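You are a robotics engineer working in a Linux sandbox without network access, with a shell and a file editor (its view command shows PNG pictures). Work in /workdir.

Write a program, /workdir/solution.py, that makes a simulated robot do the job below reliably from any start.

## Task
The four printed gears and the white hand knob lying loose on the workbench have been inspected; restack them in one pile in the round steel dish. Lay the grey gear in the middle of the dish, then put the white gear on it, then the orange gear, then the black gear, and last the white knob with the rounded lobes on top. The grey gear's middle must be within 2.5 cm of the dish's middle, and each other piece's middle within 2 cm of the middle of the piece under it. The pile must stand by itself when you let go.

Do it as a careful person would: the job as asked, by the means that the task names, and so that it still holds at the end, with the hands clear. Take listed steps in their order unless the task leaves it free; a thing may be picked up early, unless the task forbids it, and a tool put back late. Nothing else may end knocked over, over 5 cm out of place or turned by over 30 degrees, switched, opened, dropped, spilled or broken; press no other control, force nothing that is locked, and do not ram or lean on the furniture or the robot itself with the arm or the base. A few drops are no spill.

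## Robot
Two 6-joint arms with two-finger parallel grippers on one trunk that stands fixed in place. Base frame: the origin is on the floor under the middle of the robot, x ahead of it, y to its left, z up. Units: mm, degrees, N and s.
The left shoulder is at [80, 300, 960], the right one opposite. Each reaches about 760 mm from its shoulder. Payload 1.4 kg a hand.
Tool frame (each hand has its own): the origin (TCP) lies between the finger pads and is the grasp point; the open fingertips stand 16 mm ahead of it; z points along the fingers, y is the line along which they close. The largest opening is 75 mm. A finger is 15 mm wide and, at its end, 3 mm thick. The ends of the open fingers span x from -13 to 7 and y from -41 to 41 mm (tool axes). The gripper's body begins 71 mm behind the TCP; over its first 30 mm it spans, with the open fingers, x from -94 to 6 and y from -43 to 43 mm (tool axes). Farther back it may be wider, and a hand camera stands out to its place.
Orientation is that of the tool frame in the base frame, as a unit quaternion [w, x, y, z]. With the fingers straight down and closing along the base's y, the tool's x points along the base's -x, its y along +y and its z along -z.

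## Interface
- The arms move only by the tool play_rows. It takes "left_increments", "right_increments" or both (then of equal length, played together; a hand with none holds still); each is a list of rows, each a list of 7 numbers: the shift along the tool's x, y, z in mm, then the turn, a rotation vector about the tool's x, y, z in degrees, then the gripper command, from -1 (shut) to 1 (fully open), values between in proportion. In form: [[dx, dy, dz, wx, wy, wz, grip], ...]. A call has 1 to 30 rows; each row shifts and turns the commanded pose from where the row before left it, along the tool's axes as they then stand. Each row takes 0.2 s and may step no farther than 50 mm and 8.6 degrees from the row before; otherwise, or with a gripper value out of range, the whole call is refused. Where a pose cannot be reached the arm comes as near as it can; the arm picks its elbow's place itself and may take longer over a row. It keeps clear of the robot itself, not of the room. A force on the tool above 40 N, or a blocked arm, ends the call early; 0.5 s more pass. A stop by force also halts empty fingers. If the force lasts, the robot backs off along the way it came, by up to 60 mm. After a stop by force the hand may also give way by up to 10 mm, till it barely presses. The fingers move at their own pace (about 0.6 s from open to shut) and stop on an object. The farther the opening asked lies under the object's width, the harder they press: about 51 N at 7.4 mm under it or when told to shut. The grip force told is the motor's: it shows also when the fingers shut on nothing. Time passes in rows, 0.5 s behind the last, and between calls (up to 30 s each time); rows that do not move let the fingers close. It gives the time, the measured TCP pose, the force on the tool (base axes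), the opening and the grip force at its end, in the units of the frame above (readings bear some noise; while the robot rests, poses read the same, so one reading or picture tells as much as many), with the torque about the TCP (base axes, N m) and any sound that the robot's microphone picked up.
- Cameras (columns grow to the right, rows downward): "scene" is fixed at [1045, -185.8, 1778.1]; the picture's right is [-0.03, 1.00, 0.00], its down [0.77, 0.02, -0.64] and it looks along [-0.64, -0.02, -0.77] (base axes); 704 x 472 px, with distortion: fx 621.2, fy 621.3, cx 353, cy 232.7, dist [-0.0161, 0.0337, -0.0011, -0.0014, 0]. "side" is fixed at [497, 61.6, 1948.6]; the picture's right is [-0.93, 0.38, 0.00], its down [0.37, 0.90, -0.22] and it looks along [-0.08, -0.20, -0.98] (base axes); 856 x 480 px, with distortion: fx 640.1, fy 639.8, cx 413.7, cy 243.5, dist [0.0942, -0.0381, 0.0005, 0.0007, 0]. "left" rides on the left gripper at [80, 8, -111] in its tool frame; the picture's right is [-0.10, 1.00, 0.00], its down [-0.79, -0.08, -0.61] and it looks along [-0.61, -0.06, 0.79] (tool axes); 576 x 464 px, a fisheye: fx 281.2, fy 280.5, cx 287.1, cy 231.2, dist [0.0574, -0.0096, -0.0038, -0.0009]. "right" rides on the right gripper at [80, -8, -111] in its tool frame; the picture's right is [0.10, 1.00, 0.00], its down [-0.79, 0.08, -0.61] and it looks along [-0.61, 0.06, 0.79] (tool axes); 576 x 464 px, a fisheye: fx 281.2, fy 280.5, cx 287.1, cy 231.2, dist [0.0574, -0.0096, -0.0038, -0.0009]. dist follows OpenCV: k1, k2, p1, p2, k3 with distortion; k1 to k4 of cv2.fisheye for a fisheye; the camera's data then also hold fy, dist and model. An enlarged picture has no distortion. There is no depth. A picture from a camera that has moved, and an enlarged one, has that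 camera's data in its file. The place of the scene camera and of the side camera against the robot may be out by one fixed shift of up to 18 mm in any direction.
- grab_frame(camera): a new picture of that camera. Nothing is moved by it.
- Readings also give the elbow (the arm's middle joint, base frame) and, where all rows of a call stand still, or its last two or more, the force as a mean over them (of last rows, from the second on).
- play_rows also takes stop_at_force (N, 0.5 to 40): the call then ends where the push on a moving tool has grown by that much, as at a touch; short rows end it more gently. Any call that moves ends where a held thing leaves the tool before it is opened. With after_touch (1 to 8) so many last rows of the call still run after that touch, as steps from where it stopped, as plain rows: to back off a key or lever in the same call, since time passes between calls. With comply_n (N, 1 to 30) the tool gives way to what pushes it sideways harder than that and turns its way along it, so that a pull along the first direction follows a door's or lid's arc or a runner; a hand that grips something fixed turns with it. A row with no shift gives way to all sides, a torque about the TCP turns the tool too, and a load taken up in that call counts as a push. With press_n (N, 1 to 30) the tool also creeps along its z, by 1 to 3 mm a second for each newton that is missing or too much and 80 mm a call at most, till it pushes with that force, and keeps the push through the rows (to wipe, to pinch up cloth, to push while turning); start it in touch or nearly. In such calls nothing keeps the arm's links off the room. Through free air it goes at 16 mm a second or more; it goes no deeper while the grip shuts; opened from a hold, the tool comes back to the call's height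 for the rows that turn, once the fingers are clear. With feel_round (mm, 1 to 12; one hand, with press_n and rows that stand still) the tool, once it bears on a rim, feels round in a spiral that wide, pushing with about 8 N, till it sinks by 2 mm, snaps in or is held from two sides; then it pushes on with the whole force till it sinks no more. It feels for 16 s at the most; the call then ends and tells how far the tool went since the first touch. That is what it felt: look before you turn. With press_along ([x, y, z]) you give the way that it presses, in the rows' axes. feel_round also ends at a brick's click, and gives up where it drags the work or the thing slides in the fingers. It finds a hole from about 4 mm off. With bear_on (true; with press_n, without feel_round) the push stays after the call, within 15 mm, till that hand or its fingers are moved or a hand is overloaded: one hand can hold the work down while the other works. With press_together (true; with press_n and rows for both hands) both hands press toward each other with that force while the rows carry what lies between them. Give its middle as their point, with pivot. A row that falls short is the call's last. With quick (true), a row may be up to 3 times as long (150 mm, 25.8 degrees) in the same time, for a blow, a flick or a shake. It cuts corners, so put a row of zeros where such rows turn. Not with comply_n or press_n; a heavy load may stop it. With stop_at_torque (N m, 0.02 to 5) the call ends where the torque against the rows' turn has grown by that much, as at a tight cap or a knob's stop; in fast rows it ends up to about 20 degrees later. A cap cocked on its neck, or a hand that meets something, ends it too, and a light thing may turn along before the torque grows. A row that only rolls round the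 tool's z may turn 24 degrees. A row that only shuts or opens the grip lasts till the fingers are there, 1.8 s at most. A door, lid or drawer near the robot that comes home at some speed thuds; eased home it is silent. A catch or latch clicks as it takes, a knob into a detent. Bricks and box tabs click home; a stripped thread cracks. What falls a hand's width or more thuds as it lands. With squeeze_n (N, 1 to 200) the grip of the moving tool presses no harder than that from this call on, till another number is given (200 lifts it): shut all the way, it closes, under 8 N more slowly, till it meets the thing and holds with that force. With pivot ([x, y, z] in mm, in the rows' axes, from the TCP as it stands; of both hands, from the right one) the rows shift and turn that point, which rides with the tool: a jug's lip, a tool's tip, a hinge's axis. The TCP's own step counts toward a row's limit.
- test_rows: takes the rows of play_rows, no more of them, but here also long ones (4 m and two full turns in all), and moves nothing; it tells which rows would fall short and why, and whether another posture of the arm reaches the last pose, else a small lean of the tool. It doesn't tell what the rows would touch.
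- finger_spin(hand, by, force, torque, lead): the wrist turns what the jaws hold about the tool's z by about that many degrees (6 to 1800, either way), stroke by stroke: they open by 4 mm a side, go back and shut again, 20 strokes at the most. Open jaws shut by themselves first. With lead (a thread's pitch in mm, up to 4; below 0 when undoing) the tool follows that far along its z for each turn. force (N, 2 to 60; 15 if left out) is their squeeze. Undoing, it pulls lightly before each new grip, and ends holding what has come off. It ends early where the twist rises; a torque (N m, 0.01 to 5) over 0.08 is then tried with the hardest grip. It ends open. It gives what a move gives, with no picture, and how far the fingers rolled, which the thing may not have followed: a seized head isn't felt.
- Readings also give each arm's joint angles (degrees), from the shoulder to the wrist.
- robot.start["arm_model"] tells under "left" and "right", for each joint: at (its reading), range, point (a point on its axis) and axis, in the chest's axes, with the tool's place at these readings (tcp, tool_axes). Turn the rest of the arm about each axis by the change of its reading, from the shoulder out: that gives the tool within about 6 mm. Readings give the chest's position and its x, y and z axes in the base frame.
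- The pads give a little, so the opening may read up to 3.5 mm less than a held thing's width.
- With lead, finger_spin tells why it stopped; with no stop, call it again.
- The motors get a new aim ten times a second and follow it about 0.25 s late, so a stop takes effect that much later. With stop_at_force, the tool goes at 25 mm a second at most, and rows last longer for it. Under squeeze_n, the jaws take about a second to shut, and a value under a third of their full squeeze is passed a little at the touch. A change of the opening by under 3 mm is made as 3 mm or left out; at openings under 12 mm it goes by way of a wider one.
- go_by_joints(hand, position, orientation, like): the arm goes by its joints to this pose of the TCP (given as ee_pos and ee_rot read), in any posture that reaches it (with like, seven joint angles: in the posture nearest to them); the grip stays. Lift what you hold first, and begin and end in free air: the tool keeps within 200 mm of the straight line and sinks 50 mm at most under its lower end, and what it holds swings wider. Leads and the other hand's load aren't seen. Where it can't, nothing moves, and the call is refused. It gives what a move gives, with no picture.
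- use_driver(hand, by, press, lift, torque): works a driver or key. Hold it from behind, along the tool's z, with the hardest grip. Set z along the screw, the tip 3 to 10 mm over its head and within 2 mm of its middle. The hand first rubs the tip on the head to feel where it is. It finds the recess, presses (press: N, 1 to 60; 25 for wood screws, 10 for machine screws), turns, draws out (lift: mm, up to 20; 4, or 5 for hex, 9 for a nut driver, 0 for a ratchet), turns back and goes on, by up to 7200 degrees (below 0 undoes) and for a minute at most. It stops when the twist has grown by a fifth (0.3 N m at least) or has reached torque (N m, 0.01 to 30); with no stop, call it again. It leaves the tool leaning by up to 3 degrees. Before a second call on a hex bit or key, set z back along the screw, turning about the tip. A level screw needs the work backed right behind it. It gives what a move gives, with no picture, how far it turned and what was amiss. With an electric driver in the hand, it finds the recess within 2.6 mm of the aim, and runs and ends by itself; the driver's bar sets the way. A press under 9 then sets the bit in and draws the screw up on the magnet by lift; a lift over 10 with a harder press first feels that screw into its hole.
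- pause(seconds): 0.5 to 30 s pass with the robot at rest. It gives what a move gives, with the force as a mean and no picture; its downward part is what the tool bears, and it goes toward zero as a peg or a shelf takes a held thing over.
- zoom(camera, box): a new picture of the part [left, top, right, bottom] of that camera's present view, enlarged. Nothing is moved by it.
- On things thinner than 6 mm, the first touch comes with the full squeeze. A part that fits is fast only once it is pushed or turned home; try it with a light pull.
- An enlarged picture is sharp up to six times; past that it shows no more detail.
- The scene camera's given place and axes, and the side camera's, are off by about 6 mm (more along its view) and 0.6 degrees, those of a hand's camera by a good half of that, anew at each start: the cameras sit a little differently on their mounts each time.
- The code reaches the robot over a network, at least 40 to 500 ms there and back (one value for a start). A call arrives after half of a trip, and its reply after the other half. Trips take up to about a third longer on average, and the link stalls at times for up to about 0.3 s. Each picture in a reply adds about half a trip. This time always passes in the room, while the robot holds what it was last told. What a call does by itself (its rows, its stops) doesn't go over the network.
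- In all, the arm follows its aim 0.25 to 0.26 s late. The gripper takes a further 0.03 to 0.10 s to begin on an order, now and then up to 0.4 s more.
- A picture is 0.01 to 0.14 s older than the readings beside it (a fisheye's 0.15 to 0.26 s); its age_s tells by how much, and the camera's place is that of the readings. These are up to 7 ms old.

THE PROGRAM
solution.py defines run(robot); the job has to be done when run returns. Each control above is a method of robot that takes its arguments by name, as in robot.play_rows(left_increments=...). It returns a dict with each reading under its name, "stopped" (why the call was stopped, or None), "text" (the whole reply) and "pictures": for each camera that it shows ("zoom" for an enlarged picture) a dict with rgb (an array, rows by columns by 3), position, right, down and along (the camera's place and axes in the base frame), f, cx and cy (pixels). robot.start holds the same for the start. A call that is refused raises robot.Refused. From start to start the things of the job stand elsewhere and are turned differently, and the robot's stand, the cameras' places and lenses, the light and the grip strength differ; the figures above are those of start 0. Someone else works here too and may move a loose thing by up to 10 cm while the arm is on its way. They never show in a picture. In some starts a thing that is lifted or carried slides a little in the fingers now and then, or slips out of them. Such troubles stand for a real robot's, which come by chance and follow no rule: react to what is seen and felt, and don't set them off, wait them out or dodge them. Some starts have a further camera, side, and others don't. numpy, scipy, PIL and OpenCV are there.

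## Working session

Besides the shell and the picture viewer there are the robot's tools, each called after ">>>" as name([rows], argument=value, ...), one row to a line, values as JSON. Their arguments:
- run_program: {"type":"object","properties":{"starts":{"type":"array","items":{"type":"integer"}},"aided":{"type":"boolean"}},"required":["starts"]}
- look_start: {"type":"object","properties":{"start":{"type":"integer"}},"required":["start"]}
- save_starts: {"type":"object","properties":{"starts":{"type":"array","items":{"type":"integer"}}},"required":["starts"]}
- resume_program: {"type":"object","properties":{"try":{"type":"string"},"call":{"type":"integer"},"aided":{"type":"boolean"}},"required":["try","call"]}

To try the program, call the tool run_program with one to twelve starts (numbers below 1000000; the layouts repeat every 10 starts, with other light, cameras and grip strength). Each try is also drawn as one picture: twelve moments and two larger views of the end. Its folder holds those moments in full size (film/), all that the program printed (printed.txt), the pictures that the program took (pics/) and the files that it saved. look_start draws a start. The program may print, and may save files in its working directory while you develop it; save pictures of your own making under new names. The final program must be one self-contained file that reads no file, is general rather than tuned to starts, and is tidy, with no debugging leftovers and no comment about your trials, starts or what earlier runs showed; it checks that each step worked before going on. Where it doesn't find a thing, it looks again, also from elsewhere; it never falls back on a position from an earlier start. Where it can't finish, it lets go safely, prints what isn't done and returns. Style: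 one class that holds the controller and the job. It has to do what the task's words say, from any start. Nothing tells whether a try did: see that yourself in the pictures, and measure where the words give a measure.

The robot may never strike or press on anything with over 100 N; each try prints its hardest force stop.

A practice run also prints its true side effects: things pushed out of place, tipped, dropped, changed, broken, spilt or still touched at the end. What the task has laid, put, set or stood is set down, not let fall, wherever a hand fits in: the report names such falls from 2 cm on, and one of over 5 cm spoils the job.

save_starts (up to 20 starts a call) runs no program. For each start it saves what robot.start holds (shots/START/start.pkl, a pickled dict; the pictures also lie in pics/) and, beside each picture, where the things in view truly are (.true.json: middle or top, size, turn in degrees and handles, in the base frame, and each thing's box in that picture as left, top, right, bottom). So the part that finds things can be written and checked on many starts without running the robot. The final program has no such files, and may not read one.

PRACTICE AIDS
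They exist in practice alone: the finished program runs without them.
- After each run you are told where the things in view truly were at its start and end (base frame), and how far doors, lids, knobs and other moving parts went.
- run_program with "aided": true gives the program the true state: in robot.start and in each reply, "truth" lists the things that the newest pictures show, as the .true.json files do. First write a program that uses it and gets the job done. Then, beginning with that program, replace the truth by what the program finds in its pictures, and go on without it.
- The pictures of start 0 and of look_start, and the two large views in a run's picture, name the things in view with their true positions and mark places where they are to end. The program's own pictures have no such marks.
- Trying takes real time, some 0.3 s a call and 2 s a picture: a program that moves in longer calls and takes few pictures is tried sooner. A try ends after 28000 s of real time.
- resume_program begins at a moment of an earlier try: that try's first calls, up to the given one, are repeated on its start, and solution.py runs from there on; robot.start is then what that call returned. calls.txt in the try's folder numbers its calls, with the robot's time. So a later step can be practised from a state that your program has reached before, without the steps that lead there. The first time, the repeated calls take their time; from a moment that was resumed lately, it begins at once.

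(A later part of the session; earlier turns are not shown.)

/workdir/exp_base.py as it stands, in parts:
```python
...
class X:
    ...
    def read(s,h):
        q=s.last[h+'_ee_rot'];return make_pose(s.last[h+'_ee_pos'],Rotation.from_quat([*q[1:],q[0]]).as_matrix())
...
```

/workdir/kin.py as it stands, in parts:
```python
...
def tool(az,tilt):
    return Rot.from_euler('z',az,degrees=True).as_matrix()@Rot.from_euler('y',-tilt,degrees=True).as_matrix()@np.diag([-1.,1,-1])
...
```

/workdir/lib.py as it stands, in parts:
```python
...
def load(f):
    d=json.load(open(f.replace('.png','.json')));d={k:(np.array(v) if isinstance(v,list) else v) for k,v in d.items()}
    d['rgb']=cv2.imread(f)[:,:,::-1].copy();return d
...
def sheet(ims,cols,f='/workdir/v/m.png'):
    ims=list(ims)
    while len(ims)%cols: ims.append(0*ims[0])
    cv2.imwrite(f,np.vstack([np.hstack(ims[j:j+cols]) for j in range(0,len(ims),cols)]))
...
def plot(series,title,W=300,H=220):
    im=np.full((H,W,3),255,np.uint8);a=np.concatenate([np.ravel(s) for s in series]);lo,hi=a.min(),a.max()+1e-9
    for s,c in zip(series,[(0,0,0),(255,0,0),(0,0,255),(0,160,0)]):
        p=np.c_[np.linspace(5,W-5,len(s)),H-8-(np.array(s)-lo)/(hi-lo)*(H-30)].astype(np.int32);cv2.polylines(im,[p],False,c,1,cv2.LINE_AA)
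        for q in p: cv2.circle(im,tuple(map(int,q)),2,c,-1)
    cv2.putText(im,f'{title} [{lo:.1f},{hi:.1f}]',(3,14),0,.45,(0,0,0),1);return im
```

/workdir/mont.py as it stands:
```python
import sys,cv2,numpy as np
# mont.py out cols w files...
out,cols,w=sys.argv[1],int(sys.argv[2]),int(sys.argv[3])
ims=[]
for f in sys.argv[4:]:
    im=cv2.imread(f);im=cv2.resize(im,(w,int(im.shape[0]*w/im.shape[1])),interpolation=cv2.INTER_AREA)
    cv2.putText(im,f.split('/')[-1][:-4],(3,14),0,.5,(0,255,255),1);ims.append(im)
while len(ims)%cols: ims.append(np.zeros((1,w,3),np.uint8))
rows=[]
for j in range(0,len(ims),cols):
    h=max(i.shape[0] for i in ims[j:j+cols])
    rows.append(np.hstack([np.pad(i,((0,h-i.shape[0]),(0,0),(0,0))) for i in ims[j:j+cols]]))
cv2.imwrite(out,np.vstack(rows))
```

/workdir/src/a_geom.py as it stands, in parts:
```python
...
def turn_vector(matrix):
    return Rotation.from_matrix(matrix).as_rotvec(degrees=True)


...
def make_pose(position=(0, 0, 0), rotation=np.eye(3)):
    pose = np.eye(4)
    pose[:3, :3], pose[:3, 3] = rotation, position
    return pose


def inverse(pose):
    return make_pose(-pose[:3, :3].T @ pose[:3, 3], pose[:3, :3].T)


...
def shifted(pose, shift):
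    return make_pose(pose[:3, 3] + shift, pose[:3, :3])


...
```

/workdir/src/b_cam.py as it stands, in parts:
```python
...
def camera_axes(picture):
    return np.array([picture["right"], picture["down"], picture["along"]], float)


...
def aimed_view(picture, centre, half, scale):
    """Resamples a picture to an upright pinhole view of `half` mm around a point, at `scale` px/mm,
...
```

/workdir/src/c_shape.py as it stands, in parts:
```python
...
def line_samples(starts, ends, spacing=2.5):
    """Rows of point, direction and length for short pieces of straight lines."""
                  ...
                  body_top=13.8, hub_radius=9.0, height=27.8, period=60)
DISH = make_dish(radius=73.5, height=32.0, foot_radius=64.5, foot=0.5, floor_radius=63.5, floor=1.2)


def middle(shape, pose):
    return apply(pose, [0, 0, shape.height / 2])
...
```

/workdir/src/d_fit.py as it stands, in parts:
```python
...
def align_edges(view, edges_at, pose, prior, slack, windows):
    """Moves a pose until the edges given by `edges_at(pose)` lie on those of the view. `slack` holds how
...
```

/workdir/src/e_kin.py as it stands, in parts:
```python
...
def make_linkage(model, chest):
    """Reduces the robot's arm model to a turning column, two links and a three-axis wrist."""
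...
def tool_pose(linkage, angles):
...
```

```bash
cd /workdir && cat exp_base.py lib.py && ls runs shots | head -100
```

```text
import pickle
np.set_printoptions(precision=1,suppress=True,linewidth=200)
class X:
    def __init__(s,robot):
        s.r=robot;s.last=robot.start;s.log=[];s.moves=[]
        ch=make_pose(s.last['chest position'],np.array(s.last['chest axes']).T)
        s.L={h:make_linkage(s.last['arm_model'][h],ch) for h in('left','right')}
        s.cmd={h:s.read(h) for h in s.L};s.g={h:1 for h in s.L}
        s.mount={}
        for h in s.L:
            p=s.last['pictures'][h];s.mount[h]=(p,s.read(h))
    def read(s,h):
        q=s.last[h+'_ee_rot'];return make_pose(s.last[h+'_ee_pos'],Rotation.from_quat([*q[1:],q[0]]).as_matrix())
    def go(s,h,T,step=25,extra=0,**kw):
        A=s.cmd[h];n=int(max(1,np.ceil(np.linalg.norm(T[:3,3]-A[:3,3])/step),np.ceil(np.linalg.norm(turn_vector(A[:3,:3].T@T[:3,:3]))/6)))
        rows=[];P=A
        for i in range(n):
            Q=blend(A,T,(i+1)/n);D=inverse(P)@Q;rows.append([float(x) for x in [*D[:3,3],*turn_vector(D[:3,:3]),s.g[h]]]);P=Q
        rows+=[[0,0,0,0,0,0,s.g[h]]]*extra
        s.last=s.r.play_rows(**{h+'_increments':rows},**kw);s.cmd[h]=T
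        s.moves.append((h,T,s.read(h),s.last[h+'_ft_force']))
        if s.last['stopped']: print('STOP',s.last['stopped'])
    def settle(s,h,T,n=3):
        for i in range(n):
            R=s.read(h);s.go(h,turned(shifted(s.cmd[h],T[:3,3]-R[:3,3]),T[:3,:3]@R[:3,:3].T));print(s.read(h)[:3,3]-T[:3,3],end=' ')
        print()
    def zoom(s,cam,c,half,tag):
        p=s.r.start['pictures'][cam]
        if cam in s.L: c=apply(s.mount[cam][1]@inverse(s.read(cam)),c)
        uv=project(p,c);w=half*p['f']/np.linalg.norm(c-p['position']);H,W=p['rgb'].shape[:2]
        box=[int(max(0,uv[0]-w)),int(max(0,uv[1]-w)),int(min(W,uv[0]+w)),int(min(H,uv[1]+w))]
        try: pic=s.r.zoom(camera=cam,box=box)['pictures']['zoom']
        except s.r.Refused as e: print('refused',e);return
        s.log.append(dict(tag=tag,cam=cam,pic=pic,tool=s.read(cam) if cam in s.L else None,gap=s.last.get(cam+'_finger_gap'),cmd=s.cmd.get(cam)));return pic
    def grab(s,cam,tag):
        pic=s.r.grab_frame(camera=cam)['pictures'][cam]
        s.log.append(dict(tag=tag,cam=cam,pic=pic,tool=s.read(cam) if cam in s.L else None,gap=s.last.get(cam+'_finger_gap'),cmd=s.cmd.get(cam)));return pic
    def save(s): pickle.dump(dict(log=s.log,moves=s.moves,truth=s.r.start['truth']),open('data.pkl','wb'))
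import glob,pickle,json,time,sys
for _f in sorted(glob.glob('/workdir/src/[a-m]_*.py')): exec(compile(open(_f).read(),_f,'exec'))
def load(f):
    d=json.load(open(f.replace('.png','.json')));d={k:(np.array(v) if isinstance(v,list) else v) for k,v in d.items()}
    d['rgb']=cv2.imread(f)[:,:,::-1].copy();return d
def draw(pic,shape,pose,hide=None,txt='',W=400,half=None):
    half=half or shape.radius*1.45
    v=aimed_view(pic,middle(shape,pose),half,W/2/half);im=np.ascontiguousarray((255*(v['rgb'][:,:,::-1]/255)**.7).astype(np.uint8))
    px,n,l=project_edges(v,visible_edges(shape,pose,v['position'],hide),pose)
    for p in px: cv2.circle(im,(int(p[0]*16),int(p[1]*16)),10,(0,0,255),-1,cv2.LINE_AA,4)
    cv2.putText(im,txt,(3,14),0,.45,(0,255,255),1)
    return cv2.resize(im,(W,W))
def sheet(ims,cols,f='/workdir/v/m.png'):
    ims=list(ims)
    while len(ims)%cols: ims.append(0*ims[0])
    cv2.imwrite(f,np.vstack([np.hstack(ims[j:j+cols]) for j in range(0,len(ims),cols)]))
np.set_printoptions(precision=2,suppress=True,linewidth=200)
def plot(series,title,W=300,H=220):
    im=np.full((H,W,3),255,np.uint8);a=np.concatenate([np.ravel(s) for s in series]);lo,hi=a.min(),a.max()+1e-9
    for s,c in zip(series,[(0,0,0),(255,0,0),(0,0,255),(0,160,0)]):
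        p=np.c_[np.linspace(5,W-5,len(s)),H-8-(np.array(s)-lo)/(hi-lo)*(H-30)].astype(np.int32);cv2.polylines(im,[p],False,c,1,cv2.LINE_AA)
        for q in p: cv2.circle(im,tuple(map(int,q)),2,c,-1)
    cv2.putText(im,f'{title} [{lo:.1f},{hi:.1f}]',(3,14),0,.45,(0,0,0),1);return im
runs:
002_start0
003_start0
003_start1
003_start11
003_start13
003_start2
003_start3
003_start4
003_start5
003_start6
003_start7
003_start8
003_start9
004_start15
004_start9
005_start5
005_start8

shots:
0
1
10
1029
10938
11
11039
12
120
13
14
15
16
17
18
19
2
2130
221
3
322
3231
4
423
4332
5
524
5433
6
625
6534
7
726
7635
8
827
8736
9
928
9837
```

View /workdir/start0/pics/000_scene.png

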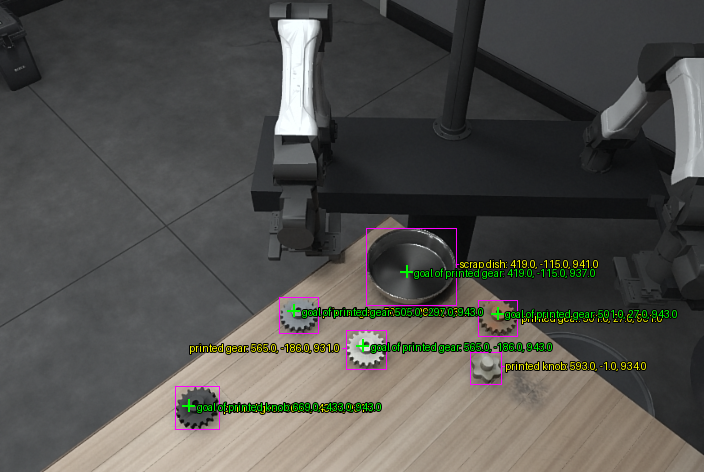

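```bash
cd /workdir && cat > t10b.py <<'E'
from lib import *
for s in range(10):
    T=json.load(open(glob.glob(f'shots/{s}/pics/*scene.true.json')[0])) if glob.glob(f'shots/{s}/pics/*scene.true.json') else None
    if s==0: print(json.dumps(T)[:1800])
E
ls shots/0 shots/0/*; python3 t10b.py; cat exp3.py; cat t9.py | head -80; ls runs/003_start0 runs/003_start0/film
```

```text
shots/0/start.pkl

shots/0:
pics
start.pkl

shots/0/pics:
000_left.json
000_left.png
000_left.true.json
000_right.json
000_right.png
000_right.true.json
000_scene.json
000_scene.png
000_scene.true.json
000_side.json
000_side.png
000_side.true.json
{"time_s": 0.0, "things": [{"name": "printed gear", "centre": [505.0, -297.0, 931.0], "size": [59.0, 60.0, 22.0], "yaw": -49.0, "tilt": 0, "foot_top_z": [920.0, 942.0], "box": [279, 297, 318, 333]}, {"name": "scrap dish", "centre": [419.0, -115.0, 941.0], "size": [150.0, 146.0, 42.0], "yaw": 35.0, "tilt": 0, "foot_top_z": [920.0, 962.0], "box": [366, 228, 456, 305]}, {"name": "printed gear", "centre": [565.0, -186.0, 931.0], "size": [59.0, 60.0, 22.0], "yaw": -4.0, "tilt": 0, "foot_top_z": [920.0, 942.0], "box": [346, 330, 386, 369]}, {"name": "printed gear", "centre": [501.0, 27.0, 931.0], "size": [59.0, 60.0, 22.0], "yaw": -47.0, "tilt": 0, "foot_top_z": [920.0, 942.0], "box": [478, 300, 517, 336]}, {"name": "printed gear", "centre": [669.0, -433.0, 931.0], "size": [59.0, 60.0, 22.0], "yaw": 29.0, "tilt": 0, "foot_top_z": [920.0, 942.0], "box": [175, 386, 219, 429]}, {"name": "printed knob", "centre": [593.0, -1.0, 934.0], "size": [48.0, 43.0, 28.0], "yaw": -57.0, "tilt": 0, "foot_top_z": [920.0, 948.0], "box": [470, 352, 501, 384]}, {"name": "top bench drawer", "centre": [631.0, -260.0, 743.0], "handles": [[497.0, -394.0, 785.0]], "moves": "slides",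 "axis": [-0.71, -0.71, 0.0], "now": 0.0, "shut_open": [0.0, 380.0]}, {"name": "middle bench drawer", "centre": [631.0, -260.0, 603.0], "handles": [[497.0, -394.0, 645.0]], "moves": "slides", "axis": [-0.71, -0.71, 0.0], "now": 0.0, "shut_open": [0.0, 380.0]}]}
def run(robot):
    s=X(robot);h='right';L=s.L[h];rec=[]
    T=s.cmd[h].copy();T[2,3]=1015;s.go(h,T)
    T=make_pose([600,-300,1020],tool_rotation(0,40)) if robot.start['truth'][0]['centre'][0]>500 else make_pose([430,-300,1030],tool_rotation(0,25))
    s.go(h,T)
    for j,d in ((1,.2),(0,.1),(3,.2),(4,.2),(2,.3)):
        q=joint_angles(L,s.read(h))[0];s.go(h,tool_pose(L,q))
        for k in [0]+[1]*11+[-1]*15:
            q=q.copy();q[j]+=k*d;s.go(h,tool_pose(L,q))
            rec.append((j,q,joint_angles(L,s.read(h))[0],np.delete(s.last[h+'_joint angles'],2),s.read(h),s.last[h+'_ft_force']))
    pickle.dump(rec,open('rec.pkl','wb'))
from lib import *
import os
tiles=np.array([[x,y,920.] for x in np.arange(300,800,200) for y in np.arange(-700,701,200)])
for st in sorted(map(int,os.listdir('shots'))):
    s=pickle.load(open(f'shots/{st}/start.pkl','rb'));out=''
    for cam in('scene','side'):
        if cam not in s['pictures']: out+=' NO SIDE';continue
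        tr=[t for t in json.load(open(f'shots/{st}/pics/000_{cam}.true.json'))['things'] if t['name'][:5] in('print','scrap')];t0=time.time()
        R=bench_candidates(s['pictures'][cam],[GEAR,KNOB,DISH],tiles)
        for nm,r in zip(('gear','knob','dish'),R):
            T=[t['centre'][:2] for t in tr if t['name'].endswith(nm)]
            hit=[any(np.linalg.norm(p[:2,3]-c)<38 for c in T) for _,p in r]
            good=[r[i][0] for i in range(len(r)) if hit[i]][:len(T)];bad=[r[i][0] for i in range(len(r)) if not hit[i]]
            g=min(good) if len(good)==len(T) and T else 0
            out+=f" {nm[0]}{len(T)} {g:.2f}/{max(bad):.2f}"+(f"#{sum(b>g for b in bad)}" if g<max(bad) else '')
        out+=' |'
    print(st,out,round(time.time()-t0,1))
runs/003_start0:
calls.txt
data.pkl
film
film.png
pics
printed.txt
solution.py

runs/003_start0/film:
00_0s.png
01_6s.png
02_14s.png
03_20s.png
04_25s.png
05_32s.png
06_44s.png
07_50s.png
08_56s.png
09_62s.png
10_77s.png
11_77s.png
```

```bash
cd /workdir && cat > t10b.py <<'E'
from lib import *
import os
for s in sorted(map(int,os.listdir('shots')),key=lambda s:(s%10,s)):
    tr={}
    best=[]
    for cam in ('scene','side'):
        t=[t for t in json.load(open(f'shots/{s}/pics/000_{cam}.true.json'))['things'] if t['name'][:5] in('print','scrap')]
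        if len(t)>len(best): best=t
    if s<20: print(s,[[int(x) for x in t['centre'][:2]] for t in best])
S=pickle.load(open('shots/0/start.pkl','rb'))
print(S.keys())
print(S['arm_model']['left'])
ch=make_pose(S['chest position'],np.array(S['chest axes']).T)
print(make_linkage(S['arm_model']['left'],ch))
print({k:v for k,v in S['pictures']['left'].items() if k!='rgb'})
E
python3 t10b.py; cat t10.py; cat t7.py
```

```text
0 [[505, -297], [419, -115], [565, -186], [501, 27], [669, -433], [593, -1]]
10 [[505, -297], [419, -115], [565, -186], [501, 27], [669, -433], [593, -1]]
1 [[544, -22], [411, 88], [600, 47], [565, 203], [709, -140], [680, 228]]
11 [[544, -22], [411, 88], [600, 47], [565, 203], [709, -140], [680, 228]]
2 [[475, -361], [391, -234], [585, -205], [453, -21], [651, -403], [553, -79]]
12 [[475, -361], [391, -234], [585, -205], [453, -21], [651, -403], [553, -79]]
3 [[544, 165], [479, 312], [697, 304], [559, 523], [672, 63], [617, 406]]
13 [[544, 165], [479, 312], [697, 304], [559, 523], [672, 63], [617, 406]]
4 [[487, -319], [389, -151], [605, -278], [530, -21], [631, -419], [609, -91]]
14 [[487, -319], [389, -151], [605, -278], [530, -21], [631, -419], [609, -91]]
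5 [[465, -371], [362, -208], [556, -214], [545, 67], [677, -390], [533, -41]]
15 [[465, -371], [362, -208], [556, -214], [545, 67], [677, -390], [533, -41]]
6 [[481, -325], [375, -208], [547, -275], [491, -78], [634, -455], [594, -49]]
16 [[481, -325], [375, -208], [547, -275], [491, -78], [634, -455], [594, -49]]
7 [[554, -305], [443, -159], [609, -244], [527, -36], [704, -374], [651, -28]]
17 [[554, -305], [443, -159], [609, -244], [527, -36], [704, -374], [651, -28]]
8 [[553, -346], [461, -165], [665, -231], [542, 2], [645, -383], [634, -6]]
18 [[553, -346], [461, -165], [665, -231], [542, 2], [645, -383], [634, -6]]
9 [[524, -353], [392, -142], [602, -252], [468, -33], [654, -425], [580, -16]]
19 [[524, -353], [392, -142], [602, -252], [468, -33], [654, -425], [580, -16]]
dict_keys(['stopped', 'text', 'clock', 'left_ee_pos', 'left_ee_rot', 'left_ft_force', 'left_moment', 'left_finger_gap', 'left_finger_force', 'left_joint angles', 'left_elbow', 'right_ee_pos', 'right_ee_rot', 'right_ft_force', 'right_moment', 'right_finger_gap', 'right_finger_force', 'right_joint angles', 'right_elbow', 'chest position', 'chest axes', 'pictures', 'arm_model'])
{'at': [0.3, 26.69, 0.0, 93.11, 60.27, 90.36, -0.31], 'range': [[-148.0, 173.0], [-88.0, 118.0], [0.0, 0.0], [2.0, 175.0], [-88.0, 88.0], [2.0, 178.0], [-118.0, 118.0]], 'point': [[60.0, 300.0, -40.9], [80.0, 299.9, 0.0], [80.0, 299.9, 0.0], [198.6, 299.3, 235.9], [441.0, 298.0, 166.2], [480.4, 297.8, 92.1], [440.9, 298.3, 56.9]], 'axis': [[0.0, 0.0, -1.0], [0.0052, 1.0, 0.0], [0.0, 0.0, 0.0], [0.0052, 1.0, 0.0], [0.0052, 1.0, 0.0], [1.0, -0.0052, -0.0012], [0.0012, -0.0064, 1.0]], 'slides': [False, False, False, False, False, False, False], 'tcp': [396.7, 299.6, -74.1], 'tool_axes': [[-0.9999, 0.0106, 0.0012], [0.0106, 0.9999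, 0.0064], [-0.0012, 0.0064, -1.0]]}
namespace(column=array([ 60.1, 300. , 960.1]), offset=np.float64(20.00024999843751), lengths=array([264.04, 252.23,  74.05]), wrist=array([ -44.05,    0.01, -166.31]), signs=array([-1.,  1.,  1.,  1., -1., -1.]), zero=array([  0.01,  -0.01,  13.77, -13.76,  89.99,   0.01]), limits=array([[-148.,  173.],
       [ -88.,  118.],
       [   2.,  175.],
       [ -88.,   88.],
       [   2.,  178.],
       [-118.,  118.]]))
{'position': array([316.4, 308.5, 997. ]), 'right': array([0.11, 0.99, 0.01]), 'down': array([ 0.79, -0.09,  0.61]), 'along': array([ 0.61, -0.06, -0.79]), 'f': 281.2, 'cx': 287.1, 'cy': 231.2, 'fy': 280.5, 'dist': array([ 0.06, -0.01, -0.  , -0.  ]), 'model': 'fisheye', 'age_s': 0.179}
from lib import *
import os
F={k:[] for k in('grey','white','orange','black')};SUP={}
for st in sorted(map(int,os.listdir('shots'))):
    s=pickle.load(open(f'shots/{st}/start.pkl','rb'))
    for cam in('scene','side'):
        p=s['pictures'][cam];tr=dict(zip(['grey','dish','white','orange','black','knob'],json.load(open(f'shots/{st}/pics/000_{cam}.true.json'))['things']))
        P={}
        for k in tr:
            S=GEAR if k in F else KNOB if k=='knob' else DISH
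            P[k],sc=fit_shape(p,S,make_pose([*tr[k]['centre'][:2],920]),35,slack=[30,30,5,1,1,30]);SUP.setdefault(k,[]).append(sc)
        for k in F:F[k].append(gear_tint(p,P[k],[P[j][:3,3] for j in F]))
for k in F:print(k,np.percentile(F[k],[0,5,50,95,100],axis=0).T.round(2).tolist())
for k in SUP:print(k,np.percentile(SUP[k],[0,5,50,95]))
R={}
for st in (0,1,2,3,4,5,6,7,8,9,11,13):
    D=pickle.load(open(f'runs/003_start{st}/data.pkl','rb'));tr=dict(zip(['grey','dish','white','orange','black','knob'],D['truth']))
    for e in D['log'][1:7]:
        for n,S in(('G',GEAR),('K',KNOB)):
            R.setdefault((e['tag'],n),[]).append(fit_shape(e['pic'],S,make_pose([*tr[e['tag']]['centre'][:2],920]),30)[1])
for k in R:print(k,np.percentile(R[k],[0,50,100]))
from lib import *
from scipy.optimize import least_squares
V=np.array([[8,15,-38],[7,6.,-12],[6,1.8,14.5],[5,0,15.5],[-7,0,15.5],[-26,0,-20.]]);V0=V.copy();PW=np.array([[.1,.1,30],[.1,.1,2],[.1,.1,5],[.1,30,5],[.1,30,20],[.1,30,30]])
N=[10,8,2,5,12]
def fedges(V,gap):
    out=[]
    for sg in(1,-1):
        W=(V+[0,gap/2,0])*[1,sg,1]
        for a,b,n in zip(W[:-1],W[1:],N):
            l=np.linalg.norm(b-a);out.append(np.c_[a+np.outer((np.arange(n)+.5)/n,b-a),np.tile([*unit(b-a),max(l/n,2)],(n,1))])
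    return np.vstack(out)
G=[]
for st in (0,1,2,3,4,5,6,7,8,9,11,13):
    D=pickle.load(open(f'runs/003_start{st}/data.pkl','rb'))
    for h in('left','right'):
        E=[e for e in D['log'] if e['tag']=='fingers' and e['cam']==h]
        if not E: continue
        sg=1 if h=='left' else -1
        al=[e for e in D['log'] if e['cam']==h]
        pos=np.mean([apply(inverse(e['tool']),e['pic']['position']) for e in al],0);ax=unit(np.mean([camera_axes(e['pic'])@e['tool'][:3,:3] for e in al],0))
        if st<2:print(pos,ax.ravel())
        vs=[]
        for e in E:
            p=dict(e['pic'],position=pos,right=ax[0],down=ax[1],along=ax[2]);vs.append((aimed_view(p,np.zeros(3),58,4.),e['gap']))
        G.append([st,h,vs,np.zeros(6)])
def P(x):return make_pose(x[:3],turn(x[3:]))
for w in (16,10,6,4,3,3,2,2):
    M=[]
    for g in G:
        for v,gap in g[2]:
            px,n,l=project_edges(v,fedges(V,gap),P(g[3]));o,ev=match_edges(v,px,n,w);M.append((px+n*o[:,None],n,ev*in_frame(v,px)*((np.arange(74)%37<20)|(gap>5))))
    def f(x):
        W=x[:V.size].reshape(-1,3);r=[((W-V0)*PW).ravel()];i=0;FE={}
        for k,g in enumerate(G):
            y=x[V.size+6*k:][:6];r.append(y/[2,2,2,.2,.2,.2]*.5);T=P(y)
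            for v,gap in g[2]:
                if gap not in FE:FE[gap]=fedges(W,gap)[:,:3]
                t,n,ev=M[i];i+=1;r.append(((project(v,apply(T,FE[gap]))-t)*n).sum(1)*ev)
        return np.concatenate(r)
    s=least_squares(f,np.r_[V.ravel(),np.ravel([g[3] for g in G])],loss='cauchy',f_scale=w/4,max_nfev=8)
    V=s.x[:V.size].reshape(-1,3)
    for k,g in enumerate(G):g[3]=s.x[V.size+6*k:][:6]
    print(w,np.median(abs(s.fun)))
print(V)
print(np.std([g[3] for g in G],0));print([np.median([g[3] for g in G if g[1]==h],0) for h in('left','right')]);pickle.dump({(g[0],g[1]):g[3] for g in G},open('mounts.pkl','wb'))
print(np.mean([g[3] for g in G],0))
o=[]
for g in G[:2]:
    for v,gap in g[2]:
        im=np.ascontiguousarray((255*(v['rgb'][:,:,::-1]/255)**.6).astype(np.uint8))
        for p in project(v,apply(P(g[3]),fedges(V,gap)[:,:3])):cv2.circle(im,(int(p[0]*16),int(p[1]*16)),14,(0,0,255),-1,cv2.LINE_AA,4)
        o.append(im)
sheet(o,3)
```

View /workdir/runs/003_start0/film.png

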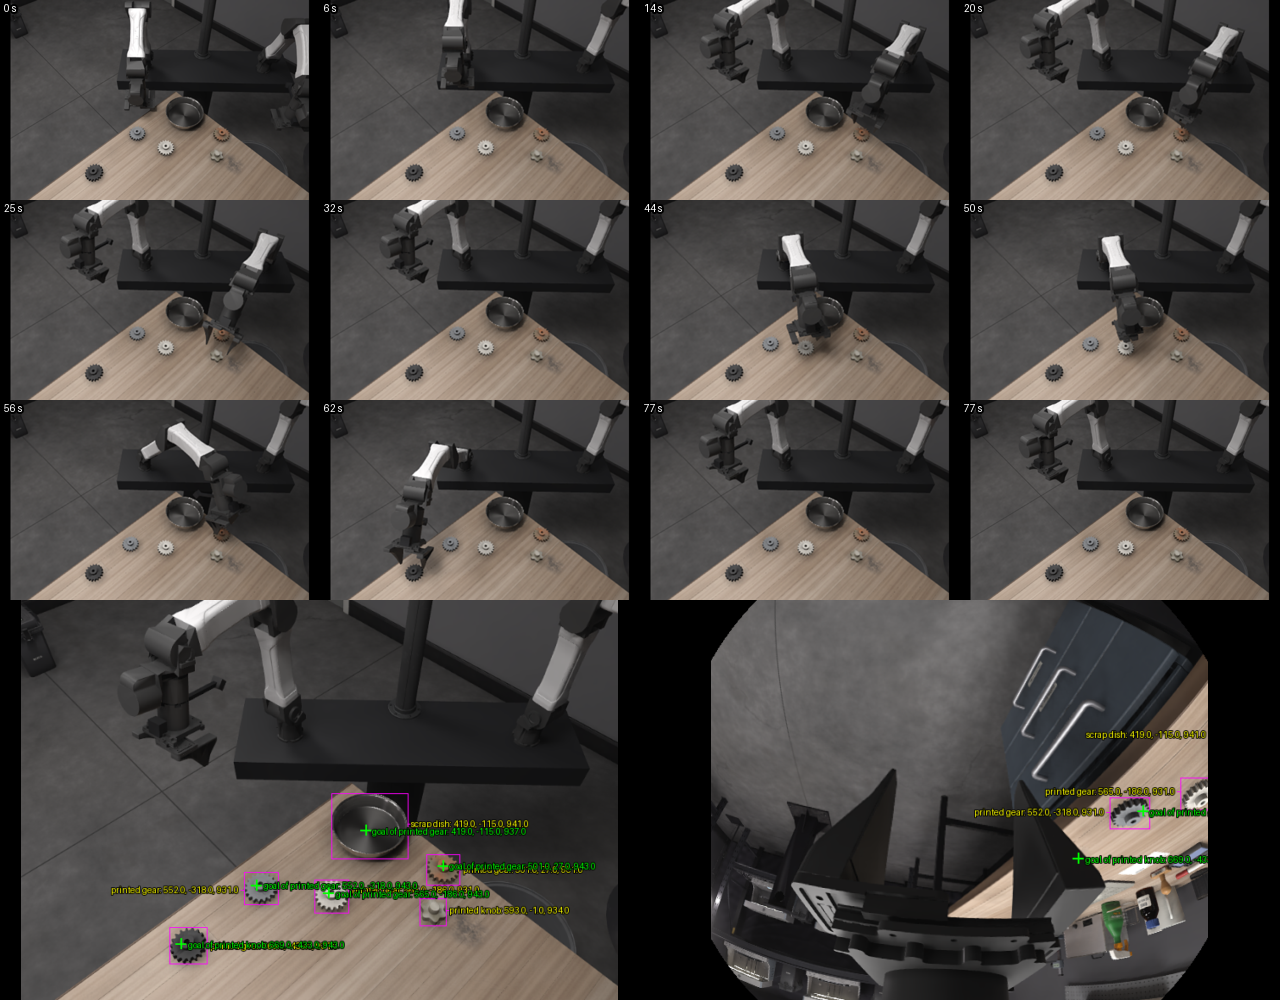

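```bash
cd /workdir && cat > t11.py <<'E'
from lib import *
o=[]
for st in (5,8):
    R=pickle.load(open(f'runs/005_start{st}/rec.pkl','rb'))
    for j in range(5):
        r=[x for x in R if x[0]==j]
        o.append(plot([[x[1][j] for x in r],[x[2][j] for x in r]],f'{st} J{j+1}',W=260,H=200))
sheet(o,5)
E
python3 t11.py; head -30 runs/005_start5/calls.txt | cut -c1-200
```

```text
1 1.8 s play_rows
2 3.8 s play_rows
3 4.6 s play_rows
4 5.4 s play_rows
5 6.2 s play_rows
6 7.0 s play_rows
7 7.8 s play_rows
8 8.7 s play_rows
9 9.5 s play_rows
10 10.4 s play_rows
11 11.2 s play_rows
12 12.0 s play_rows
13 12.8 s play_rows
14 13.6 s play_rows
15 14.4 s play_rows
16 15.2 s play_rows
17 16.0 s play_rows
18 16.8 s play_rows
19 17.6 s play_rows
20 18.4 s play_rows
21 19.2 s play_rows
22 20.0 s play_rows
23 20.8 s play_rows
24 21.6 s play_rows
25 22.4 s play_rows
26 23.2 s play_rows
27 24.0 s play_rows
28 24.8 s play_rows
29 25.6 s play_rows
30 26.4 s play_rows
```

View /workdir/v/m.png

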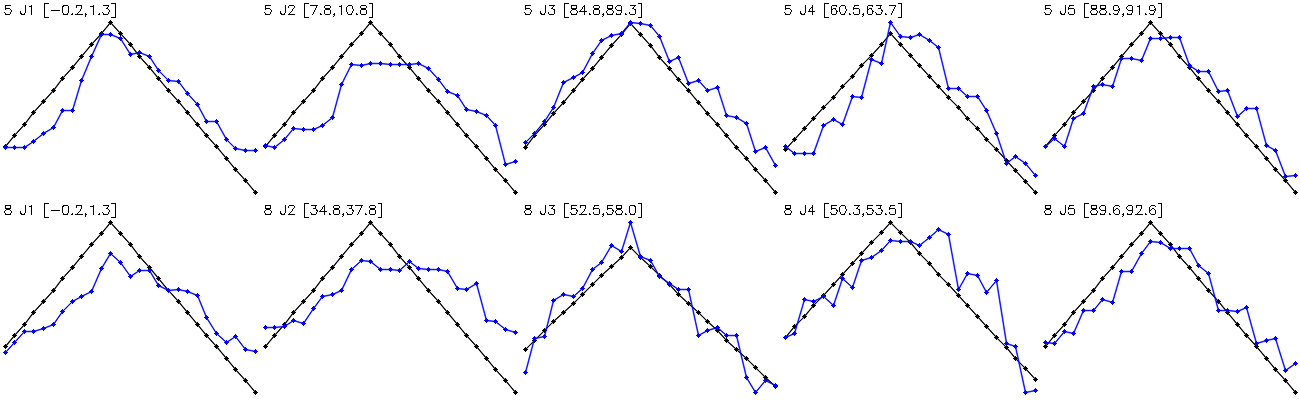

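```bash
cd /workdir && cat > t11.py <<'E'
from lib import *
o=[]
S=pickle.load(open('shots/0/start.pkl','rb'))
for st in (5,8):
    S=pickle.load(open(f'shots/{st}/start.pkl','rb'))
    ch=make_pose(S['chest position'],np.array(S['chest axes']).T);L=make_linkage(S['arm_model']['right'],ch)
    R=pickle.load(open(f'runs/005_start{st}/rec.pkl','rb'))
    for j in range(5):
        r=[x for x in R if x[0]==j]
        o.append(plot([[x[1][j] for x in r],[x[2][j] for x in r],[x[3][j] for x in r]],f'{st} J{j+1}',W=260,H=200))
    d=np.array([np.r_[tool_pose(L,x[3])[:3,3]-x[4][:3,3],turn_vector(tool_pose(L,x[3])[:3,:3]@x[4][:3,:3].T)] for x in R])
    print(d.mean(0),d.std(0),R[3][3])
    for j in (1,2):
        r=[x for x in R if x[0]==j]
        print(j,np.diff([x[4][2,3] for x in r]).round(1),np.diff([tool_pose(L,x[1])[2,3] for x in r]).round(1)[:2]);print(np.array([x[5][2] for x in r]))
sheet(o,5)
E
python3 t11.py
```

```text
[ 0.06 -0.02  0.16 -0.    0.   -0.01] [0.22 0.24 0.27 0.05 0.07 0.06] [ 0.2  8.9 85.7 61.1 89.8  0. ]
1 [-0.9 -0.4 -1.1  0.  -0.5 -0.5 -0.5 -3.9 -1.6 -0.1 -0.6  0.   0.1  0.   0.   0.1  0.6  0.9  0.9  0.6  1.8  0.2  0.4  1.3  4.4  0. ] [-1.2 -1.2]
[ 1.8  2.3 -1.2  0.2 -0.3  0.  -0.5  1.3  1.   0.3  1.5  0.3  0.4  3.   0.  -0.6 -1.9  1.  -1.8 -0.4 -1.2 -3.3 -2.7 -2.6 -2.6  2.3 -1.6]
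2 [-1.6 -1.5 -2.1 -2.8 -0.5 -1.6 -2.  -2.1  0.  -1.1 -2.1  0.5  0.1  1.5  3.7  0.1  2.7  0.6  0.5  0.6  2.9  1.3  1.   2.8  0.5  2.5] [-1.6 -1.6]
[ 1.1  0.8  1.1 -0.4 -2.4  2.6  0.5  3.3 -1.7  1.5  1.2 -1.5 -2.3 -1.4 -1.8 -1.9 -1.7 -2.8  1.7 -2.9 -2.8 -1.6 -0.6 -2.1 -3.5 -3.2 -2.8]
[-0.05 -0.01 -0.17 -0.01  0.02 -0.01] [0.18 0.29 0.34 0.06 0.07 0.07] [ 0.2 36.2 53.1 51.6 90.3 -0.1]
1 [ 0.  -3.5 -0.2 -2.1 -0.2 -2.3 -3.  -0.4 -3.4  0.2 -0.5 -0.2 -0.1  0.3  0.   1.8 -0.3 -0.1  0.4  1.2  0.9  3.6  1.4 -0.1  1.5 -0.2] [-1.8 -1.8]
[ 0.6  2.5  4.8  3.1  2.2  0.5  1.   1.6  1.9 -2.9 -1.2  1.8  2.2 -1.3  2.1 -3.8  2.3  2.3 -2.8 -2.4  3.4 -3.1  0.4  2.7  0.5  2.4 -1.8]
2 [-3.6 -0.8 -5.5 -1.5 -0.2 -2.3 -3.  -0.9 -3.  -0.1 -4.6  5.7  0.5  3.7  0.3  1.2  1.6  7.8 -1.7  0.5  2.3  0.   6.3  1.9 -0.4  1.4] [-1.9 -1.9]
[-1.   2.9  2.6  2.   1.4  3.3  1.8  1.9 -0.9 -4.6 -0.5 -3.1 -2.  -0.8 -0.8 -4.5 -0.2 -1.8  2.8 -1.7  3.   1.6 -0.9  3.9 -2.8 -1.8 -2.1]
```

View /workdir/v/m.png

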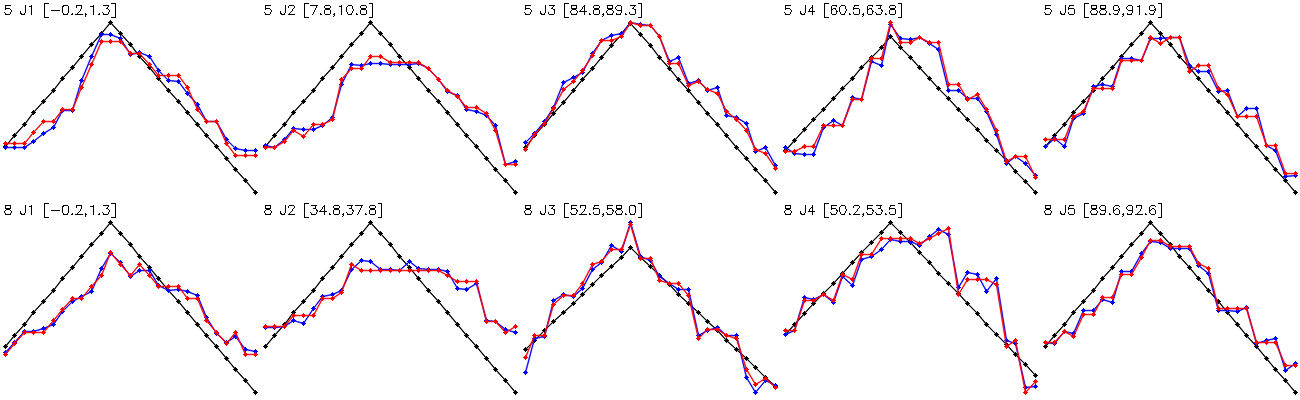

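```bash
cd /workdir && cat > t12.py <<'E'
from lib import *
import os
for s in sorted(map(int,os.listdir('shots')),key=lambda s:(s%10,s)):
    S=pickle.load(open(f'shots/{s}/start.pkl','rb'))
    print(s,*[np.round(S['pictures'][c]['position']).astype(int) for c in('scene','side')],np.round(S['left_ee_pos']).astype(int),np.round(S['right_ee_pos']).astype(int))
E
python3 t12.py; python3 mont.py v/m.png 4 400 $(for i in 1 2 3 4 5 6 7 8 9 13 14 19; do echo shots/$i/pics/000_scene.png; done)
```

```text
0 [1045 -186 1778] [ 497   62 1949] [397 299 886] [ 306 -300  884]
10 [ 834 -664 1717] [ 370 -330 1944] [396 303 886] [ 306 -300  884]
120 [1111  109 1676] [ 497 -354 1945] [397 301 886] [ 306 -300  884]
2130 [1196 -332 1596] [ 571 -205 1964] [396 300 886] [ 306 -300  884]
1 [ 258 -543 1584] [ 264   -8 1827] [397 300 885] [ 399 -298  884]
11 [ 569 -632 1539] [ 254   44 2186] [397 300 886] [ 399 -297  884]
221 [ 231 -775 1859] [ 372 -117 1845] [398 300 886] [ 399 -300  884]
3231 [ 801  517 1622] [ 333  189 1830] [398 303 886] [ 399 -303  884]
2 [ 999  -79 1791] [ 444 -351 1952] [397 302 886] [ 292 -378  884]
12 [1209 -196 1569] [ 255  -14 1942] [398 299 886] [ 292 -379  885]
322 [ 797 -726 1677] [ 195   85 1905] [397 300 885] [ 293 -377  885]
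4332 [ 750 -774 1653] [ 191 -166 1936] [397 302 886] [ 293 -378  885]
3 [1120 -206 1573] [ 434   26 1997] [ 237  463 1035] [ 396 -301  884]
13 [ 306  827 1751] [ 452  301 2004] [ 237  463 1034] [ 397 -300  884]
423 [ 616 -382 1796] [ 454  282 2006] [ 237  463 1034] [ 397 -300  884]
5433 [1086  302 1732] [ 172  156 1975] [ 238  461 1034] [ 397 -300  884]
4 [ 822 -645 1721] [ 394 -298 1955] [394 300 889] [ 293 -376  884]
14 [ 252  446 1724] [ 269 -269 1944] [395 300 889] [ 292 -378  885]
524 [ 993 -492 1700] [ 202  -45 1930] [394 300 888] [ 293 -376  884]
6534 [1181 -128 1598] [ 243 -410 1905] [394 297 888] [ 293 -376  884]
5 [ 944 -767 1542] [ 228  141 1901] [397 300 884] [ 290 -377  885]
15 [ 256  712 1963] [ 477 -298 1968] [397 298 885] [ 292 -377  884]
625 [1018 -144 1792] [ 358 -404 1941] [397 302 885] [ 292 -377  884]
7635 [ 675 -638 1813] [ 674   93 1922] [397 302 884] [ 292 -378  884]
6 [ 320  508 1691] [ 608  -10 1966] [398 303 886] [ 290 -376  885]
16 [ 984   67 1796] [ 339 -403 1946] [398 303 886] [ 293 -375  884]
726 [ 894 -545 1785] [ 284 -224 1969] [398 303 886] [ 290 -376  885]
8736 [ 291  407 1771] [ 642  -37 1961] [398 299 885] [ 293 -376  884]
7 [ 819 -603 1753] [ 251  -71 1930] [399 300 889] [ 306 -299  884]
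17 [1232 -357 1508] [ 500 -242 1956] [399 300 889] [ 305 -300  884]
827 [ 324 -780 1666] [ 525 -236 1956] [399 300 889] [ 306 -299  884]
9837 [ 488  460 1739] [ 782 -222 1907] [398 299 888] [ 306 -300  884]
8 [ 980  114 1754] [ 330 -193 1939] [398 300 885] [ 306 -300  884]
18 [ 876 -691 1613] [ 317 -103 1941] [397 303 885] [ 306 -300  884]
928 [1015 -136 1767] [  74  -85 2237] [397 300 885] [ 306 -300  884]
10938 [  66 -525 1743] [ 522   32 1938] [397 300 886] [ 306 -300  884]
9 [ 303 -872 1617] [ 270  -89 1963] [397 303 886] [ 292 -378  885]
19 [ 971 -719 1580] [ 511  -34 1974] [398 301 885] [ 293 -376  884]
1029 [ 649 -930 1520] [ 262 -282 1953] [398 303 885] [ 293 -376  884]
11039 [ 852 -765 1630] [ 144  -88 2291] [397 300 886] [ 292 -378  885]
```

View /workdir/v/m.png

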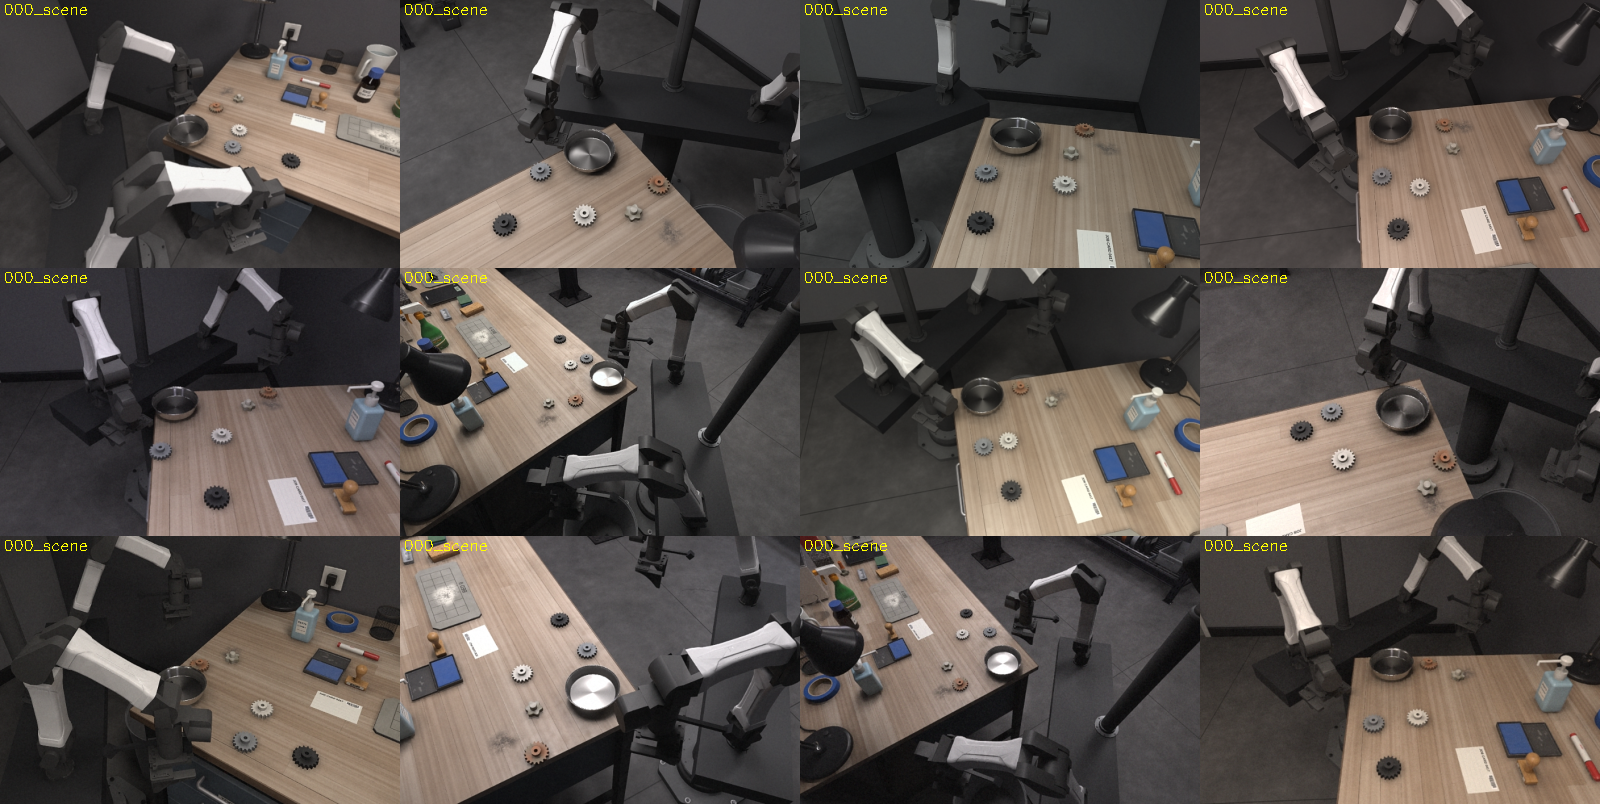

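```bash
cd /workdir && cat >> src/d_fit.py <<'E'
def finger_edges(gap):
    """Edge samples of the fingers' outline as the hand's camera sees it, in the tool frame."""
    lines = [(FINGER_OUTLINE + [0, gap / 2, 0]) * [1, side, 1] for side in (1, -1)]
    return np.vstack([line_samples(line[:-1], line[1:], 2.0) for line in lines])


def fit_fingers(picture, tool, gap):
    """The tool's pose as the picture of its own camera shows it, and the support."""
    view, edges = aimed_view(picture, tool[:3, 3], 60, 4.0), finger_edges(gap)
    starts = [shifted(tool, np.array(offset) @ camera_axes(view))
              for offset in itertools.product((-3, 0, 3), (-3, 0, 3), (-8, 0, 8))]
    return max((align_edges(view, lambda _: edges, start, tool, [6, 6, 6, 0.2, 0.2, 0.2], (2.5, 1.2, 0.6))
                for start in starts), key=lambda fit: fit[1])


E
python3 - <<'E'
p='/workdir/src/c_shape.py';s=open(p).read()
s=s.replace('''floor_radius=63.5, floor=1.2)
''','''floor_radius=63.5, floor=1.2)
FINGER_OUTLINE = np.array([[9.5, 14.9, -38.4], [7.3, 6.3, -14.2], [7.2, 1.6, 12.8],
                           [4.2, 0.2, 16.5], [-7.7, 0.0, 15.1], [-36.9, 0.9, -20.4]])
''')
open(p,'w').write(s)
E
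cat > t13.py <<'E'
from lib import *
M=pickle.load(open('mounts.pkl','rb'))
for st in (0,1,2,3,4,5,6,7,8,9,11,13):
    D=pickle.load(open(f'runs/003_start{st}/data.pkl','rb'))
    for h in('left','right'):
        E=[e for e in D['log'] if e['cam']==h and e['gap']>5]
        if (st,h) not in M: continue
        out=f'{st} {h[0]} {M[st,h][:3]+[.3,0,.4]}'
        for e in [e for e in E if e['tag']=='fingers']:
            t=time.time();P,s=fit_fingers(e['pic'],e['tool'],e['gap'])
            out+=f" | {e['gap']:.0f} {((inverse(e['tool'])@P)[:3,3]-M[st,h][:3]-[.3,0,.4]).round(1)} {np.linalg.norm(turn_vector((inverse(e['tool'])@P)[:3,:3])):.1f} {s:.2f}"
        print(out,round(time.time()-t,1))
E
python3 t13.py
```

```text
0 l [ 0.4  -2.67 -2.19] | 75 [-0.1 -0.2 -0. ] 0.3 0.84 | 41 [ 0.9  0.3 -1.2] 0.6 0.73 0.3
0 r [-1.4  -1.35 -2.45] | 75 [-0.1  0.4 -0.2] 0.6 0.89 | 41 [ 0.5 -0.1 -0.2] 0.5 0.83 0.3
1 l [ 0.02 -2.52 -0.31] | 75 [-0.1 -0.4  0.2] 0.2 0.62 | 42 [ 0.7 -0.1 -0.6] 0.3 0.62 0.3
1 r [ 0.24 -2.46  3.64] | 75 [-0.1  0.1 -0.1] 0.3 0.83 | 42 [ 0.3  0.3 -0.3] 0.4 0.74 0.3
2 l [-6.94 -3.05  6.96] | 75 [-0.2 -0.2  0. ] 0.4 0.89 | 42 [ 1.   0.2 -1.1] 0.7 0.81 0.2
2 r [ 2.9  0.8 -7.8] | 75 [-0.2  0.1 -0.1] 0.2 0.91 | 41 [ 0.1  0.2 -0.2] 0.3 0.79 0.2
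3 l [ 2.62 -0.6   1.51] | 75 [-0.1 -0.   0.2] 0.1 0.74 | 41 [ 0.7 -0.1 -0.2] 0.3 0.73 0.2
4 l [ 4.56  1.92 -4.2 ] | 75 [-0.2 -0.1 -0.1] 0.2 0.80 | 41 [ 0.2  0.  -0.3] 0.2 0.76 0.2
4 r [ 2.24 -0.31  0.57] | 75 [-0.3  0.1 -0.1] 0.2 0.85 | 41 [ 0.1  0.1 -0.3] 0.4 0.79 0.2
5 l [-2.99 -0.54  1.01] | 75 [ 0.2 -0.1  0.3] 0.2 0.88 | 42 [ 0.7 -0.3 -0. ] 0.4 0.81 0.2
5 r [-2.13 -2.05  1.27] | 75 [ 0.  -0.   0.1] 0.2 0.92 | 42 [ 0.5  0.  -0.4] 0.3 0.81 0.2
6 l [-0.86  0.29 -2.26] | 75 [-0.4  0.  -0.2] 0.2 0.77 | 42 [-0.3  0.2 -0.3] 0.3 0.73 0.3
6 r [ 2.52 -2.13 -3.54] | 75 [ 0.  -0.  -0.1] 0.2 0.88 | 41 [ 0.5  0.1 -0.1] 0.3 0.82 0.3
7 l [ 0.4   1.87 -0.8 ] | 75 [-0.2 -0.2  0.1] 0.3 0.73 | 41 [ 0.2 -0.1  0.3] 0.4 0.73 0.3
7 r [-5.31  1.03  6.29] | 75 [-0.4 -0.1  0.1] 0.2 0.77 | 41 [ 0.4 -0.  -0.5] 0.3 0.79 0.2
8 l [ 1.03 -2.78 -0.81] | 75 [-0.4 -0.2  0.1] 0.5 0.84 | 41 [ 0.3  0.  -0.9] 0.7 0.82 0.2
8 r [-5.51  0.78  3.26] | 75 [-0.1 -0.   0.1] 0.1 0.75 | 42 [ 0.3  0.2 -0.8] 0.3 0.73 0.2
9 l [-2.88 -2.61  3.08] | 75 [-0.2 -0.1  0.2] 0.6 0.88 | 41 [ 0.8  0.  -0.6] 0.8 0.83 0.2
9 r [ 0.62  1.27 -2.35] | 75 [ 0.1 -0.1 -0.4] 0.1 0.83 | 42 [ 0.1 -0.  -0. ] 0.2 0.78 0.2
11 l [ 2.54 -1.74 -1.29] | 75 [-8.7 -3.1 11.3] 0.5 0.47 | 42 [ 0.  -2.1 -4.7] 0.3 0.47 0.3
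11 r [ 2.38  0.43 -0.75] | 75 [-0.1  0.1  0.1] 0.2 0.84 | 41 [ 0.7 -0.2 -1. ] 0.2 0.73 0.3
13 l [-1.29  1.64  1.12] | 75 [-0.1 -0.1  0.1] 0.2 0.75 | 42 [ 0.3 -0.1  0.2] 0.3 0.71 0.3
```

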